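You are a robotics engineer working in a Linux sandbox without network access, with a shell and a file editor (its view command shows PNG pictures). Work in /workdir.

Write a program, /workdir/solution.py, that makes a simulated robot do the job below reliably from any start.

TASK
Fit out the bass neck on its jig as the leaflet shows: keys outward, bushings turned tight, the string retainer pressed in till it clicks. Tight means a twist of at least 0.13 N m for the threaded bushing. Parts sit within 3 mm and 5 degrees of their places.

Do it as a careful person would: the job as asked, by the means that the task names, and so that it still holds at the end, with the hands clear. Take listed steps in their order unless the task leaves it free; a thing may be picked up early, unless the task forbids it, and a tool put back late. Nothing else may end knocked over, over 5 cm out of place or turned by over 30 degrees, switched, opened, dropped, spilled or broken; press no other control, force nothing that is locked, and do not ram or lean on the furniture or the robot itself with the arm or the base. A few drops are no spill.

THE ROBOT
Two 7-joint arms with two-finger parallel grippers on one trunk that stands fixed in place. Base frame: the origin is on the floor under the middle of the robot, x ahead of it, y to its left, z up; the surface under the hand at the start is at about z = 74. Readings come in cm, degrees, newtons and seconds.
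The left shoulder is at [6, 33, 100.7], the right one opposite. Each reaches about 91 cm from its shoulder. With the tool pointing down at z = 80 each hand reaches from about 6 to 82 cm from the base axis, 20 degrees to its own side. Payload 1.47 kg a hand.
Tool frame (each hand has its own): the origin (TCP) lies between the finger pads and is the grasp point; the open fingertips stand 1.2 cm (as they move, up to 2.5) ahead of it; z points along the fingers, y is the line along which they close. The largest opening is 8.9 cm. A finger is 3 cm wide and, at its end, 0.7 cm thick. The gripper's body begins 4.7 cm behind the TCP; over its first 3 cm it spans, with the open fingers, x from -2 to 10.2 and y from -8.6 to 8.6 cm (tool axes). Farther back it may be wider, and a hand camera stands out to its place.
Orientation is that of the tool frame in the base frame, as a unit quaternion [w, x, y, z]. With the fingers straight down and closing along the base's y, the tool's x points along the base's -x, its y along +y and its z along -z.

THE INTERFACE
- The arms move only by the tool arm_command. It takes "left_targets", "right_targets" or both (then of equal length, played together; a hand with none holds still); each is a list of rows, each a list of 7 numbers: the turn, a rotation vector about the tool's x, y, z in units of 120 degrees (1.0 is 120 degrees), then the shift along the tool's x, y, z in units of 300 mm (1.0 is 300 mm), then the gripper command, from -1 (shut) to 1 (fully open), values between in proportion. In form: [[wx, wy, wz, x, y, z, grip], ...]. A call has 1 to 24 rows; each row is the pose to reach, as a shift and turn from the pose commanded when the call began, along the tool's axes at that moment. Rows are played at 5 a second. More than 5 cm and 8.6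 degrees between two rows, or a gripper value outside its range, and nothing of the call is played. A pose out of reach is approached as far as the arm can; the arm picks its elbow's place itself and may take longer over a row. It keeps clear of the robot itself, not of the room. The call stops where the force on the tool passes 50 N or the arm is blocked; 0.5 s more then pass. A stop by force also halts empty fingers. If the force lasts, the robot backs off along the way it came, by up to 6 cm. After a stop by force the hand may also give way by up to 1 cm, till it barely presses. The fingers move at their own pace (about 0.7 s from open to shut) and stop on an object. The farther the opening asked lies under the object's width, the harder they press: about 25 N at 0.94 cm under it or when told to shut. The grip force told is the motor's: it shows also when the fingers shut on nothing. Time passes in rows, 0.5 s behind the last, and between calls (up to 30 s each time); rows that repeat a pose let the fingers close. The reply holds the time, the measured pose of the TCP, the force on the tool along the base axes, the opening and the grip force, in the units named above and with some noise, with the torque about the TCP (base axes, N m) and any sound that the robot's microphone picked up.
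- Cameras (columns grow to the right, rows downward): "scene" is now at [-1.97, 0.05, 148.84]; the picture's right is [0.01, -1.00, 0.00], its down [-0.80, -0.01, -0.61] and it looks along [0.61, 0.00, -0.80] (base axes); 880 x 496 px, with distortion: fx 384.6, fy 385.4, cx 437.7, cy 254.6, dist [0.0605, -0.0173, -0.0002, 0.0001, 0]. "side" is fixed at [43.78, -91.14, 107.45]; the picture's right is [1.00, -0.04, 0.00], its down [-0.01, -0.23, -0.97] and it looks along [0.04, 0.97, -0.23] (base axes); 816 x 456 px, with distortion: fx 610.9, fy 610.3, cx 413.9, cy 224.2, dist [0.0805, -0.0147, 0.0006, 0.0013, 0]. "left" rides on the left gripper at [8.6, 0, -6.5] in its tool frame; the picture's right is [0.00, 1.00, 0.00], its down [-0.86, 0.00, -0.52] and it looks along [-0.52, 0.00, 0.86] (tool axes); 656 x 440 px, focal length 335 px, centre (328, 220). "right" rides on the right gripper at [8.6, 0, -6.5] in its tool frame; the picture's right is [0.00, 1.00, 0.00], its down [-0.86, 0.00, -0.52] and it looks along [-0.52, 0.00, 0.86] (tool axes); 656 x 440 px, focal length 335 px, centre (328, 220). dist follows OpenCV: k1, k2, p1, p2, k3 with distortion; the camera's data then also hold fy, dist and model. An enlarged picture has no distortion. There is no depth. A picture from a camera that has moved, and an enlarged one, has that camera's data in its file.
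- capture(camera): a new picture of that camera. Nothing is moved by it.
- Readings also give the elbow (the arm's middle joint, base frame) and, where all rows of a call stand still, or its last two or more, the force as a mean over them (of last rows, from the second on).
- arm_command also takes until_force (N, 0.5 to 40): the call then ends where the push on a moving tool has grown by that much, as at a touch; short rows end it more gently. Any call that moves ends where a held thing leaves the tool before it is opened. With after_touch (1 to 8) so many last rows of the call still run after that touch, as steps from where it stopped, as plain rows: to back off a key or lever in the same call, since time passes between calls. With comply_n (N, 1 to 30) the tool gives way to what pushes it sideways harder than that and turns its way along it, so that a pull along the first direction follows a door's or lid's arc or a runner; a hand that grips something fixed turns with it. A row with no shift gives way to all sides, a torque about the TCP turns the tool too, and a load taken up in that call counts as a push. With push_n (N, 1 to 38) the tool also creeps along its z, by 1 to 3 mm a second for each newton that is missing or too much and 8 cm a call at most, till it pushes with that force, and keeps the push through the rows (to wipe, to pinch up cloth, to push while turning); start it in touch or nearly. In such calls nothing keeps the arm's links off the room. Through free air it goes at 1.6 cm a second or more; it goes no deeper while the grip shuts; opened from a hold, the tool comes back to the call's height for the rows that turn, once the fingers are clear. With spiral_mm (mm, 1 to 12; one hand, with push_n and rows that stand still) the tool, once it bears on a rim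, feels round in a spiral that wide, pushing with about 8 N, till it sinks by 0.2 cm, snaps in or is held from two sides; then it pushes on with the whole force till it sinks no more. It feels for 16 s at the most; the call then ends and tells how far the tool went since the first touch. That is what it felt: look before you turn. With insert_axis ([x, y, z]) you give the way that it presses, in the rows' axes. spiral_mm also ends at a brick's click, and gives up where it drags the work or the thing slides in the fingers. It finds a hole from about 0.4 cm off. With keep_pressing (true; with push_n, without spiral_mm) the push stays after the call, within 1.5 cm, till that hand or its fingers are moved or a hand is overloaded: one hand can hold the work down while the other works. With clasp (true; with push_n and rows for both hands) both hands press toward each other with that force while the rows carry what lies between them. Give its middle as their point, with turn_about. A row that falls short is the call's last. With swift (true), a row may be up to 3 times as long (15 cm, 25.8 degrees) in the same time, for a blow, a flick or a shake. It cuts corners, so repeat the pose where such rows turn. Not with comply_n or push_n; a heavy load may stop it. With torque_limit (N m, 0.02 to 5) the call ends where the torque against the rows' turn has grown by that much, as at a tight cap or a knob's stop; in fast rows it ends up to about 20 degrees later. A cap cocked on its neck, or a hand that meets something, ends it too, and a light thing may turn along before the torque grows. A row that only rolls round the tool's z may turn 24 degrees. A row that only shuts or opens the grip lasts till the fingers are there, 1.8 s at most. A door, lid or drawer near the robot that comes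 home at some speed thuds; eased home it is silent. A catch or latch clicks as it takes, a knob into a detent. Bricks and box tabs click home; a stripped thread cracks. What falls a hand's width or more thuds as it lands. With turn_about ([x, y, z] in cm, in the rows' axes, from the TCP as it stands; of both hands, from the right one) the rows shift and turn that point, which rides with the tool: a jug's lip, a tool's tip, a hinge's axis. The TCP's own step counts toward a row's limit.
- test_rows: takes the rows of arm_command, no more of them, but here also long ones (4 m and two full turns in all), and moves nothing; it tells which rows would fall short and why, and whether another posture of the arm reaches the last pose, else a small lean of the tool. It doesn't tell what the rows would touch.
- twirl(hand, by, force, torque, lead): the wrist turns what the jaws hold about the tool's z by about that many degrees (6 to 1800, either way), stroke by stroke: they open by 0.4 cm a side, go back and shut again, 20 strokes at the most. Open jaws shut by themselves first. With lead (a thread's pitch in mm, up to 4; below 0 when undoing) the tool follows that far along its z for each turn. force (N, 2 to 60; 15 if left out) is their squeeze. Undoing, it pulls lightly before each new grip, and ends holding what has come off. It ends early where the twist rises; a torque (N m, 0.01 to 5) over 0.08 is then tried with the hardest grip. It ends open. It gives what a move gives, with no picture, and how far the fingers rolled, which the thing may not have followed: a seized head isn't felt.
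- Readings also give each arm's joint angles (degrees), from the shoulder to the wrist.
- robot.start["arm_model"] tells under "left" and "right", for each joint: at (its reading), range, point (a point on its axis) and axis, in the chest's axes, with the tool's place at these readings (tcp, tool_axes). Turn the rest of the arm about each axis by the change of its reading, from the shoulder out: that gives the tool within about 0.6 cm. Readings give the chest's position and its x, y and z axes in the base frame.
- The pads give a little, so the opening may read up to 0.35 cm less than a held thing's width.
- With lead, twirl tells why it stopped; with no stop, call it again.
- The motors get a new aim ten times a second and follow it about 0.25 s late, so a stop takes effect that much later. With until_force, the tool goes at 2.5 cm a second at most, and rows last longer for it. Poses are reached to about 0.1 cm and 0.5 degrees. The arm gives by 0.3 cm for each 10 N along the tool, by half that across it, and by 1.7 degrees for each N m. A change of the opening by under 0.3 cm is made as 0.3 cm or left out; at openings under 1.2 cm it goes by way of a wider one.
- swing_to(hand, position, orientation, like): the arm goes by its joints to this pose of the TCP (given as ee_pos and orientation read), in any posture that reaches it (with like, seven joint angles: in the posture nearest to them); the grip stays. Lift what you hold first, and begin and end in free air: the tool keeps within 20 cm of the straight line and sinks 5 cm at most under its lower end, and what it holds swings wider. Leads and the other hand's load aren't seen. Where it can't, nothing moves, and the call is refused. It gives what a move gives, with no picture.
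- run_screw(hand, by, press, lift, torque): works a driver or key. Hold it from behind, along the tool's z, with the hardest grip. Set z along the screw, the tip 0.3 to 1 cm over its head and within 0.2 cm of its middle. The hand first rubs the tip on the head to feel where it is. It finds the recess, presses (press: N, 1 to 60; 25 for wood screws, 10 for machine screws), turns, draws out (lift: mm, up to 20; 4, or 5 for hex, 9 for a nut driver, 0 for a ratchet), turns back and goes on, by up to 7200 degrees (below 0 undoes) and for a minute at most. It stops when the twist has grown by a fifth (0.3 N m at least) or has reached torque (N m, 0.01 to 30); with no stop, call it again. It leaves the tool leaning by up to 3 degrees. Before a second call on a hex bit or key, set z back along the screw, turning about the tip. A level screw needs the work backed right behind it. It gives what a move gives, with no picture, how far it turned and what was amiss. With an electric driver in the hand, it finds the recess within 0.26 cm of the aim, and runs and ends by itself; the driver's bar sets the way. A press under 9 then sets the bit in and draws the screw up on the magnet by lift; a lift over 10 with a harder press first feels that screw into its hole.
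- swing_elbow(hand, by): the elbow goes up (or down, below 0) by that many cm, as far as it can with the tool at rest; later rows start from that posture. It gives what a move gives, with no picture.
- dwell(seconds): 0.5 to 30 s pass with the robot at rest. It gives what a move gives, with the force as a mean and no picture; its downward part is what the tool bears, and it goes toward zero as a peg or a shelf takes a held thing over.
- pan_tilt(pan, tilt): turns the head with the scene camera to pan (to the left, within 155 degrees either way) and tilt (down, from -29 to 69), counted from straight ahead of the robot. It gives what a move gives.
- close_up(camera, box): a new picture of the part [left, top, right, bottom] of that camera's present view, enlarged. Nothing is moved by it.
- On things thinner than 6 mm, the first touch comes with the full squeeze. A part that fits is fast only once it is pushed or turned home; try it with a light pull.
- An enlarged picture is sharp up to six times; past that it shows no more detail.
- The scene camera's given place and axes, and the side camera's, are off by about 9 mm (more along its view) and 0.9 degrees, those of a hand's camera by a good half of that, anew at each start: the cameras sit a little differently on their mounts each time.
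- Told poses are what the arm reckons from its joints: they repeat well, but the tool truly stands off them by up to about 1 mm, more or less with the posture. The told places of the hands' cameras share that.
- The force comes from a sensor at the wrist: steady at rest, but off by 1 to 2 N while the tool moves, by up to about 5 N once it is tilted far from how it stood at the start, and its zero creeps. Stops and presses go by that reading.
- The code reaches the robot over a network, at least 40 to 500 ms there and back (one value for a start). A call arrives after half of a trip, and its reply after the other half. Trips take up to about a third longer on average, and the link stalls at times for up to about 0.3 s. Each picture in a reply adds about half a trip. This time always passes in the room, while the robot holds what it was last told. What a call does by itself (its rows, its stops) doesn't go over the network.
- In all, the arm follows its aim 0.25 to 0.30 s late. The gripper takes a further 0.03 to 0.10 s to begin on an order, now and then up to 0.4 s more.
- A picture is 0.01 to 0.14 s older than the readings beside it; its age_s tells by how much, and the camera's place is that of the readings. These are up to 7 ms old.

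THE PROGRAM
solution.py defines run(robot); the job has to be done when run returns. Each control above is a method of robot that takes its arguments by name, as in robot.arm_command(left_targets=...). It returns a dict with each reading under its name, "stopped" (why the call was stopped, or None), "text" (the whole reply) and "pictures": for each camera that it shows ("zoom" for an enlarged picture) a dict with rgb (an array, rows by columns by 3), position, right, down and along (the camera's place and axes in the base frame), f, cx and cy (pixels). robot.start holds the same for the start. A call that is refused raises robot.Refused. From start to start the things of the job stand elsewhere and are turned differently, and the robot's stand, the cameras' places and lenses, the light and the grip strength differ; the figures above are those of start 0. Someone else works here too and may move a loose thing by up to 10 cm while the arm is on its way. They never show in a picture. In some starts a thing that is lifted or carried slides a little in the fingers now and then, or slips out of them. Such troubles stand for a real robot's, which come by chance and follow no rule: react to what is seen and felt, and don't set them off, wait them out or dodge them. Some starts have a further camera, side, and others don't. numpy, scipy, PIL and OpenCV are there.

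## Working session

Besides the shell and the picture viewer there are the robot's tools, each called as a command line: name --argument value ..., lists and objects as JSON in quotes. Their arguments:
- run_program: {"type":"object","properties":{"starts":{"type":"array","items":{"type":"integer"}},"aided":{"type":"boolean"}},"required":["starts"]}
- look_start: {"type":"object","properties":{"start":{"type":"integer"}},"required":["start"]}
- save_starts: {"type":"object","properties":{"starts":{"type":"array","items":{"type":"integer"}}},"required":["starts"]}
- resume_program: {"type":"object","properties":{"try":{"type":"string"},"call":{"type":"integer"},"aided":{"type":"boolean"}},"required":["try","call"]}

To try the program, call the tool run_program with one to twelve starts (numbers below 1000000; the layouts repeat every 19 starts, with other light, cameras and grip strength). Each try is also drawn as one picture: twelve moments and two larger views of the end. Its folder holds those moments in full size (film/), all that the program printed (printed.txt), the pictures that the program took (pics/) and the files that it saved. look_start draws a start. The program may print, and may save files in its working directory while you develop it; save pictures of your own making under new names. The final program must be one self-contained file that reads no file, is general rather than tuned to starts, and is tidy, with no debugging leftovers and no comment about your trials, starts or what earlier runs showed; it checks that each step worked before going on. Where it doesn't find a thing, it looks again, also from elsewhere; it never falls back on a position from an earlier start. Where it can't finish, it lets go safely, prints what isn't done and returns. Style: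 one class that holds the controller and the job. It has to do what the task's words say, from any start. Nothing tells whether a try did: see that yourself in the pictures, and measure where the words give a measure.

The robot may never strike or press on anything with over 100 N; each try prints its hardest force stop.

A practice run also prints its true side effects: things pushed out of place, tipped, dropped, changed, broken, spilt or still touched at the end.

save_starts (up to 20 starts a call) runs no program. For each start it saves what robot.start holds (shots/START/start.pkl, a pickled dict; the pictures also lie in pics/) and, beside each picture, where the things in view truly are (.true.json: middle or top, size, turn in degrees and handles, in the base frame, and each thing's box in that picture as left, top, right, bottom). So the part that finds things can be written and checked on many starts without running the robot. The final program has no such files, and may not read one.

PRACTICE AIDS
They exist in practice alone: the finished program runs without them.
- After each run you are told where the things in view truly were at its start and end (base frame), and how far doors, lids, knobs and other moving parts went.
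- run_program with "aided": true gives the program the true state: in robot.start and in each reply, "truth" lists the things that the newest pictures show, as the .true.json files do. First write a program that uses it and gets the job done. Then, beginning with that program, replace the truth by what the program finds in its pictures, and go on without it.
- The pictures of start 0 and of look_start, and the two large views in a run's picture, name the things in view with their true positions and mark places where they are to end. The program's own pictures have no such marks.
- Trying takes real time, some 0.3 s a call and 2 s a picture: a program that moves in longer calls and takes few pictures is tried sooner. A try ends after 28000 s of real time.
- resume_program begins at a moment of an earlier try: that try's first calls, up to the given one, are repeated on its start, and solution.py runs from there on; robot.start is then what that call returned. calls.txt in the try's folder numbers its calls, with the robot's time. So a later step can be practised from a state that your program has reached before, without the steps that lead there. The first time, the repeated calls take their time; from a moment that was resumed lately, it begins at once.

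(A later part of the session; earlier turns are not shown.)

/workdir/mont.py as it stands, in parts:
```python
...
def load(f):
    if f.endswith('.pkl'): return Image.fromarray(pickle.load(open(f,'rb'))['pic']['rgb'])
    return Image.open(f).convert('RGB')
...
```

View /workdir/start0/pics/000_scene.png

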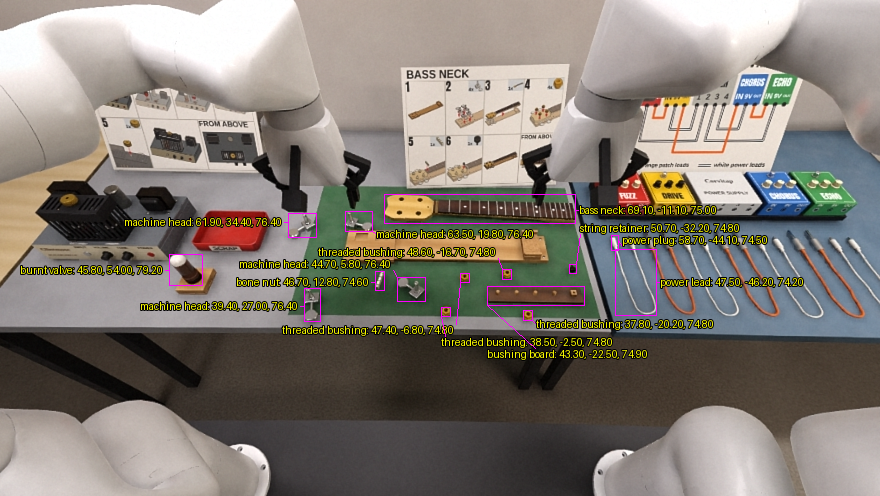

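```bash
cd /workdir && ls runs/004_start0/*.pkl runs/003_start0/*.pkl runs/002_start0/*.pkl 2>/dev/null | tr '\n' ' '; ls shots/0 shots/0/pics; cat shots/0/pics/000_scene.true.json | head -c 2500; cat mont.py; python3 mont.py /tmp/a.png 4 400 runs/004_start0/L0.pkl runs/004_start0/L1.pkl runs/004_start0/N0.pkl runs/004_start0/M0.pkl runs/004_start0/M1.pkl runs/004_start0/K0.pkl runs/004_start0/H0.pkl runs/004_start0/F0.pkl runs/004_start0/B0.pkl runs/003_start0/c1.pkl
```

```text
runs/003_start0/a0.pkl runs/003_start0/a1.pkl runs/003_start0/a2.pkl runs/003_start0/a3.pkl runs/003_start0/b0.pkl runs/003_start0/b1.pkl runs/003_start0/b2.pkl runs/003_start0/c0.pkl runs/003_start0/c1.pkl runs/003_start0/c2.pkl runs/003_start0/c3.pkl runs/003_start0/d1.pkl runs/003_start0/d2.pkl runs/003_start0/d3.pkl runs/003_start0/d4.pkl runs/003_start0/d5.pkl runs/003_start0/d6.pkl runs/003_start0/d7.pkl runs/003_start0/d8.pkl runs/003_start0/d9.pkl runs/004_start0/B00.pkl runs/004_start0/B01.pkl runs/004_start0/B02.pkl runs/004_start0/B03.pkl runs/004_start0/F00.pkl runs/004_start0/F01.pkl runs/004_start0/F02.pkl runs/004_start0/F03.pkl runs/004_start0/F04.pkl runs/004_start0/F05.pkl runs/004_start0/F06.pkl runs/004_start0/G02.pkl runs/004_start0/G03.pkl runs/004_start0/G04.pkl runs/004_start0/G05.pkl runs/004_start0/H00.pkl runs/004_start0/H01.pkl runs/004_start0/H02.pkl runs/004_start0/H03.pkl runs/004_start0/H04.pkl runs/004_start0/H05.pkl runs/004_start0/K00.pkl runs/004_start0/K01.pkl runs/004_start0/K02.pkl runs/004_start0/K03.pkl runs/004_start0/K04.pkl runs/004_start0/K05.pkl runs/004_start0/L00.pkl runs/004_start0/L01.pkl runs/004_start0/L02.pkl runs/004_start0/L03.pkl runs/004_start0/L04.pkl runs/004_start0/L05.pkl runs/004_start0/L06.pkl runs/004_start0/L07.pkl runs/004_start0/L08.pkl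 runs/004_start0/L09.pkl runs/004_start0/L10.pkl runs/004_start0/L11.pkl runs/004_start0/M00.pkl runs/004_start0/M01.pkl runs/004_start0/M02.pkl runs/004_start0/M03.pkl runs/004_start0/M04.pkl runs/004_start0/M05.pkl runs/004_start0/N00.pkl runs/004_start0/N01.pkl runs/004_start0/N02.pkl runs/004_start0/N03.pkl runs/004_start0/N04.pkl runs/004_start0/N05.pkl runs/004_start0/W0.pkl runs/004_start0/W1.pkl runs/004_start0/W2.pkl runs/004_start0/W3.pkl runs/004_start0/W4.pkl runs/004_start0/W5.pkl runs/004_start0/W6.pkl shots/0:
pics
start.pkl

shots/0/pics:
000_left.json
000_left.png
000_left.true.json
000_right.json
000_right.png
000_right.true.json
000_scene.json
000_scene.png
000_scene.true.json
000_side.json
000_side.png
000_side.true.json
{"time_s": 0.0, "things": [{"name": "machine head", "centre": [61.9, 34.4, 76.4], "size": [3.0, 6.6, 4.8], "yaw": -137.0, "tilt": 0, "foot_top_z": [74.0, 78.8], "box": [288, 213, 316, 237]}, {"name": "machine head", "centre": [63.5, 19.8, 76.4], "size": [3.0, 6.6, 4.8], "yaw": -17.0, "tilt": 0, "foot_top_z": [74.0, 78.8], "box": [345, 211, 372, 231]}, {"name": "machine head", "centre": [44.7, 5.8, 76.4], "size": [3.0, 6.6, 4.8], "yaw": 143.0, "tilt": 0, "foot_top_z": [74.0, 78.8], "box": [397, 277, 425, 301]}, {"name": "machine head", "centre": [39.4, 27.0, 76.4], "size": [3.0, 6.6, 4.8], "yaw": -82.0, "tilt": 0, "foot_top_z": [74.0, 78.8], "box": [304, 288, 320, 321]}, {"name": "bass neck", "centre": [69.1, -11.1, 75.0], "size": [49.5, 8.8, 2.1], "yaw": -92.0, "tilt": 0, "foot_top_z": [74.0, 76.1], "box": [384, 194, 575, 223]}, {"name": "bone nut", "centre": [46.7, 12.8, 74.6], "size": [0.6, 4.4, 1.2], "yaw": -101.0, "tilt": 0, "foot_top_z": [74.0, 75.2], "box": [375, 271, 384, 290]}, {"name": "threaded bushing", "centre": [37.8, -20.2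, 74.8], "size": [1.9, 2.0, 1.6], "yaw": 78.0, "tilt": 0, "foot_top_z": [74.0, 75.6], "box": [523, 310, 532, 320]}, {"name": "threaded bushing", "centre": [48.6, -16.7, 74.8], "size": [1.9, 2.0, 1.6], "yaw": -25.0, "tilt": 0, "foot_top_z": [74.0, 75.6], "box": [502, 269, 511, 279]}, {"name": "threaded bushing", "centre": [47.4, -6.8, 74.8], "size": [1.9, 2.0, 1.6], "yaw": 141.0, "tilt": 0, "foot_top_z": [74.0, 75.6], "box": [460, 273, 469, 282]}, {"name": "threaded bushing", "centre": [38.5, -2.5, 74.8], "size": [1.9, 2.0, 1.6], "yaw": -157.0, "tilt": 0, "foot_top_z": [74.0, 75.6], "box": [441, 307, 450, 316]}, {"name": "string retainer", "centre": [50.7, -32.2, 74.8], "size": [1.6, 1.6, 2.0], "yaw": -6.0, "tilt": 90, "foot_top_z": [74.0, 75.6], "box": [569, 264, 576, 273]}, {"name": "bushing board", "centre": [43.3, -22.5, 74.9], "size": [21.0, 4.0, 1.8], "yaw": -90.0, "tilt": 0, "foot_top_z": [74.0, 75.8], "box": [487, 286, 584, 305]}, {"name": "power lead", "centre": [47.5, -46.2, 74.2], "corners": [[39.6, -44.9, 74.2], [39.9, -47.8, 74.2], [56.6, -48.3, 74.5], [56.6, -44.1, 74.5]], "top_z": 74.5, "box": [615, 249, 656, 315]}, {"name": "power plug", "centre": [58.7, -44.1, 74.5], "size": [1.1, 1.1, 4.5], "yaw": 90.0, "tilt": 90, "foot_top_z": [74.0, 75.1], "box": [611, 235, 618, 250]}, {"name": "burnt valve", "centre": [45.8, 54.0, 79.2], "size": [3.2, 3.2, 9.1], "yaw": -90.0, "tilt": 0, "foot_top_z": [74.7, 83.8], "box":import sys,pickle
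from PIL import Image,ImageDraw
def load(f):
    if f.endswith('.pkl'): return Image.fromarray(pickle.load(open(f,'rb'))['pic']['rgb'])
    return Image.open(f).convert('RGB')
out=sys.argv[1]; cols=int(sys.argv[2]); w=int(sys.argv[3]); fs=sys.argv[4:]
ims=[load(f) for f in fs]
ims=[i.resize((w,int(i.height*w/i.width)),Image.LANCZOS) if i.width!=w else i for i in ims]
h=max(i.height for i in ims)
W=Image.new('RGB',(cols*w,h*((len(ims)+cols-1)//cols)))
for k,(i,f) in enumerate(zip(ims,fs)):
    ImageDraw.Draw(i).text((4,4),f.split('/')[-1],fill=(255,255,0)); W.paste(i,((k%cols)*w,(k//cols)*h))
W.save(out)Traceback (most recent call last):
  File "/workdir/mont.py", line 7, in <module>
    ims=[load(f) for f in fs]
         ~~~~^^^
  File "/workdir/mont.py", line 4, in load
    if f.endswith('.pkl'): return Image.fromarray(pickle.load(open(f,'rb'))['pic']['rgb'])
                                                              ~~~~^^^^^^^^
FileNotFoundError: [Errno 2] No such file or directory: 'runs/004_start0/L0.pkl'
```

```bash
cd /workdir && D=runs/004_start0; python3 mont.py /tmp/a.png 4 440 $D/L00.pkl $D/L05.pkl $D/N00.pkl $D/M00.pkl $D/M03.pkl $D/K00.pkl $D/H00.pkl $D/F00.pkl $D/B00.pkl runs/003_start0/c1.pkl $D/W1.pkl $D/W3.pkl; cat t2.py t8.py | head -120
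```

```text
from off import *
import sys
def plate(P,v):
    w=cam(P,v)
    E=[box(sx*P['px']/2,sy*P['py']/2,P['a'],P['b'],P['h'],6) for sx in(-1,1) for sy in (-1,1)]
    E.append(box((P['x0']+P['x1'])/2,0,P['x1']-P['x0'],P['w'],P['h'],14))
    E=place(np.vstack(E),[P['x']+P.get(v['name']+'x',0),P['y']+P.get(v['name']+'y',0),74+P.get(v['name']+'z',0)],P['yaw']+P.get(v['name']+'r',0))
    return w,E,np.ones(len(E),bool)
if __name__=='__main__':
  for ee in (True,):
    V=[ld(f,ee) for f in sorted(glob.glob('runs/004_start0/L*.pkl'))]
    P=dict(px=5,py=5,a=3.06,b=2.46,h=1.7,x0=-6,x1=6,w=9.2,x=56.2,y=16.05,yaw=-90.2,**{'l'+k:0 for k in MK})
    P['lm1']=.2
    P=fit(V,plate,P,['x','y','yaw']+['l'+k for k in MK[:6]],rads=(25,20,15,10,6))
    P=fit(V,plate,P,['x','y','yaw','px','py','a','b','x0','x1','w']+['l'+k for k in MK[:6]],rads=(10,6,4,3,3))
    pickle.dump(P,open('pl.pkl','wb'))
    P=fit(V,plate,P,['x','y','yaw','px','py','a','b','x0','x1','w']+['l'+k for k in MK],rads=(4,3,3))
  P=pickle.load(open('pl.pkl','rb'))
  for v in V:
    Q=dict(P); ks=[v['name']+k for k in 'xyzr']
    for k in ks: Q[k]=0
    fit([v],plate,Q,ks,rads=(4,3,3))
from off import *
from t2 import plate
P=pickle.load(open('pr.pkl','rb'))
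L=lambda g: [ld(f) for f in sorted(glob.glob(f'runs/004_start0/{g}.pkl'))]
def hexa(af,z,n): return poly([(af/np.sqrt(3)*np.sin(a),af/np.sqrt(3)*np.cos(a)) for a in np.arange(6)*np.pi/3],z,n)
def model(P,v):
    n=v['name']; w=cam(P,v)
    if n[0]=='G':
        E=[circ(P['sx'],s*P['sy'],P['sr'],P['sh'],14) for s in(-1,1)]
        E+=[seg((P['e'],-3.7,P['ph']),(P['e'],3.7,P['ph']),16)]+[seg((a,s*P['pw'],P['ph']),(b,s*P['pw'],P['ph']),8) for s in(-1,1) for a,b in ((31,36),(41.5,43))]
        E+=[box(P['cx'],s*P['cy'],P['ca'],P['cb'],P['ch'],6) for s in(-1,1)]
        E=place(np.vstack(E),[P['x'],P['y'],74],P['yaw'])
    if n[0]=='F':
        fx=P['f0']+P['L']*(1-2**(-np.arange(19)/12))
        E=[seg((x+s*P['fw'],-2,P['fh']),(x+s*P['fw'],2,P['fh']),4) for x in fx[1:] for s in(-1,1)]
        E+=[circ((fx[k]+fx[k-1])/2,y,P['dr'],P['bh'],10) for k,y in((3,0),(5,0),(7,0),(9,0),(12,.9),(12,-.9),(15,0),(17,0))]
        E+=[seg((7.5,s*P['w0'],P['bh']),(43,s*P['w1'],P['bh']),40) for s in(-1,1)]
        E+=[seg((P['ne'],-2,P['bh']),(P['ne'],2,P['bh']),8)]
        E=place(np.vstack(E),[P['nx'],7.17,74],P['nyaw'])
        ok=np.linalg.norm(E[:,:3]-w['C'],axis=1)<24
        return w,E,ok
    if n[0]=='B':
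        E=[hexa(P['af'],P['bt'],5),hexa(P['ai'],P['bt'],4),circ(0,0,P['fr'],P['fz'],24)]
        E=place(np.vstack(E),[P['bx'],P['by'],74],P['byaw'])
    if n[0]=='H': return plate(P,v)
    return w,E,np.ones(len(E),bool)
P.update(sx=42,sy=2.8,sr=.35,sh=1.2,e=43,ph=1.2,pw=3.8,cx=39,cy=3.42,ca=4,cb=.75,ch=3.3,f0=7.5,L=53.1,fw=.09,fh=2.2,dr=.33,bh=2.15,w0=2.16,w1=2.78,ne=43,nx=69.855,nyaw=-92.35,af=1.62,ai=.84,bt=1.6,fr=1,fz=.75,bx=48.6,by=-16.7,byaw=-25)
V=L('G0[235]')+L('F0[0-5]')+L('B0[1-3]')+L('H00')
RM=['r'+k for k in MK[:6]]
P=fit(V,model,P,RM+['bx','by','byaw','nx','nyaw','f0','L'],rads=(12,8,5,3))
P=fit(V,model,P,RM+'sx sy sr sh e ph pw cx cy ca cb ch f0 L fw fh dr bh w0 w1 ne nx nyaw af ai bt fr fz bx by byaw'.split(),rads=(5,4,3,3,3))
pickle.dump(P,open('pr2.pkl','wb'))
```

View /tmp/a.png

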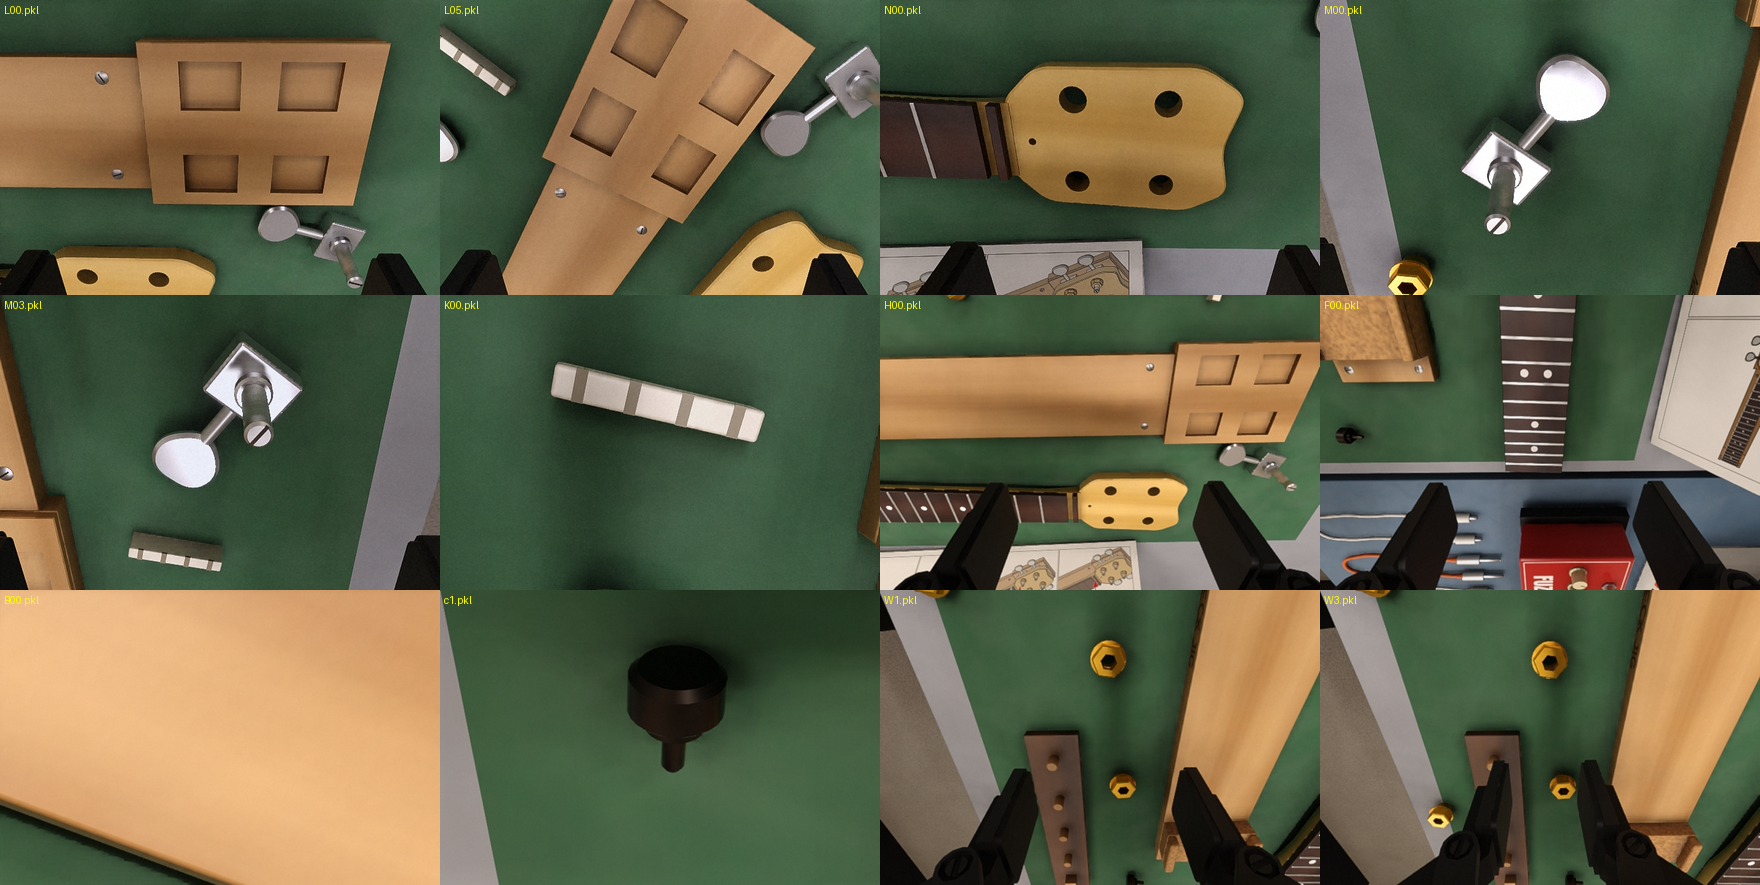

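```bash
cd /workdir && python3 -c "
import pickle,json,numpy as np
s=pickle.load(open('shots/0/start.pkl','rb'))
m=s['arm_model']['left']; print(m['range'], s['arm_model']['right']['range']); print([k for k in s]); 
p=s['pictures']['left']; print({k:v for k,v in p.items() if k!='rgb'})
for i in range(19):
    T={}
    for c in ('scene','left','right','side'):
        try:
            for t in json.load(open(f'shots/{i}/pics/000_{c}.true.json'))['things']: T[(t['name'],tuple(t['centre']))]=t
        except FileNotFoundError: pass
    g=lambda n:' '.join('%.0f,%.0f'%tuple(t['centre'][:2])+('/%.0f'%t['yaw'] if n in('string retainer','bass neck') else '') for t in T.values() if t['name']==n)
    print(i,'N',g('bass neck'),'|R',g('string retainer'),'|K',g('bone nut'),'|M',g('machine head'),'|B',g('threaded bushing'))
print(sorted({t['name'] for t in T.values()}))
"; python3 mont.py /tmp/a.png 3 600 shots/{1,7,12,13,8,5}/pics/000_scene.png
```

```text
[[-175.0, 175.0], [-116.0, 118.0], [-175.0, 175.0], [-3.0, 181.0], [-175.0, 175.0], [-95.0, 178.0], [-175.0, 175.0]] [[-175.0, 175.0], [-116.0, 118.0], [-175.0, 175.0], [-3.0, 181.0], [-175.0, 175.0], [-95.0, 178.0], [-175.0, 175.0]]
['stopped', 'text', 'time', 'left_ee_pos', 'left_orientation', 'left_contact_force', 'left_wrist_torque', 'left_width', 'left_gripper_force', 'left_joint angles', 'left_elbow', 'right_ee_pos', 'right_orientation', 'right_contact_force', 'right_wrist_torque', 'right_width', 'right_gripper_force', 'right_joint angles', 'right_elbow', 'chest position', 'chest axes', 'head pan, tilt', 'pictures', 'arm_model']
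{'position': array([ 33.85,  18.07, 111.24]), 'right': array([-0.0028,  1.    , -0.0011]), 'down': array([0.8558, 0.003 , 0.5174]), 'along': array([ 5.174e-01,  6.000e-04, -8.558e-01]), 'f': 334.6, 'cx': 328.0, 'cy': 220.0, 'age_s': 0.093}
0 N 69,-11/-92 |R 51,-32/-6 |K 47,13 |M 62,34 64,20 45,6 39,27 |B 38,-20 49,-17 47,-7 38,-2
1 N 78,-4/-98 |R 42,-31/-127 |K 69,-14 |M 54,28 47,13 53,2 44,2 |B 54,-28 68,-29 45,-11 55,-14
2 N 67,6/100 |R 37,5/154 |K 32,16 |M 39,28 39,17 40,38 44,3 |B 33,-1 43,-4 37,-18 32,10
3 N 74,-10/-86 |R 43,-25/-176 |K 47,19 |M 55,0 52,13 55,28 48,-11 |B 62,-39 53,-11 46,7 54,-25
4 N 77,-2/-96 |R 46,-8/-157 |K 68,-1 |M 45,18 60,25 52,-2 43,-16 |B 52,-10 43,-37 46,-2 66,-11
5 N 75,8/96 |R 37,-18/126 |K 40,6 |M 50,-6 41,15 63,-5 49,7 |B 38,-6 64,-24 38,-32 58,-33
6 N 75,-4/-85 |R 64,-24/-166 |K 38,-26 |M 40,16 48,24 45,31 49,-7 |B 43,-1 36,-38 41,-9 49,4
7 N 86,-6/-82 |R 56,-6/-100 |K 64,-23 |M 60,20 53,3 62,-3 61,7 |B 62,13 53,-26 64,-10 60,-16
8 N 59,10/-85 |R 52,-26/-94 |K 48,12 |M 29,40 27,20 42,26 22,-27 |B 26,7 33,7 34,-9 35,-29
9 N 67,0/-90 |R 42,-11/-90 |K 45,-20 |M 41,21 35,32 36,2 42,14 |B 44,-5 59,-36 58,-17 36,-6
10 N 67,11/-95 |R 46,-4/-157 |K 37,6 |M 49,39 39,30 39,23 34,15 |B 32,27 58,15 50,-22 41,11
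11 N 78,-4/83 |R 43,-8/133 |K 43,18 |M 66,30 57,36 49,33 51,8 |B 54,-11 43,-28 68,1 66,-32
12 N 78,3/-93 |R 56,-19/11 |K 51,3 |M 57,30 49,11 66,24 48,-5 |B 55,-2 44,-31 67,-23 68,-10
13 N 74,26/-93 |R 55,-23/-106 |K 60,38 |M 52,47 48,21 54,4 72,-4 |B 44,-19 54,-16 48,13 65,-20
14 N 76,-3/-83 |R 53,9/-13 |K 53,-26 |M 58,38 50,-6 49,24 67,32 |B 58,-34 44,-17 55,6 42,-25
15 N 66,2/103 |R 46,-10/156 |K 43,0 |M 40,22 37,14 36,-1 39,33 |B 44,-23 43,-37 40,-9 44,-14
16 N 71,-3/-94 |R 50,-35/56 |K 62,-34 |M 48,30 47,7 41,-5 40,3 |B 43,-12 48,-13 48,-0 52,-40
17 N 63,11/-87 |R 32,-26/47 |K 42,12 |M 38,18 38,33 52,28 37,-3 |B 60,-17 45,-25 62,-28 45,3
18 N 67,-3/-85 |R 49,-35/-120 |K 44,-8 |M 33,11 36,30 39,13 38,2 |B 34,-24 47,-30 36,-7 44,-21
['bass neck', 'bone nut', 'bushing board', 'machine head', 'patch lead', 'power lead', 'power plug', 'string retainer', 'threaded bushing']
```

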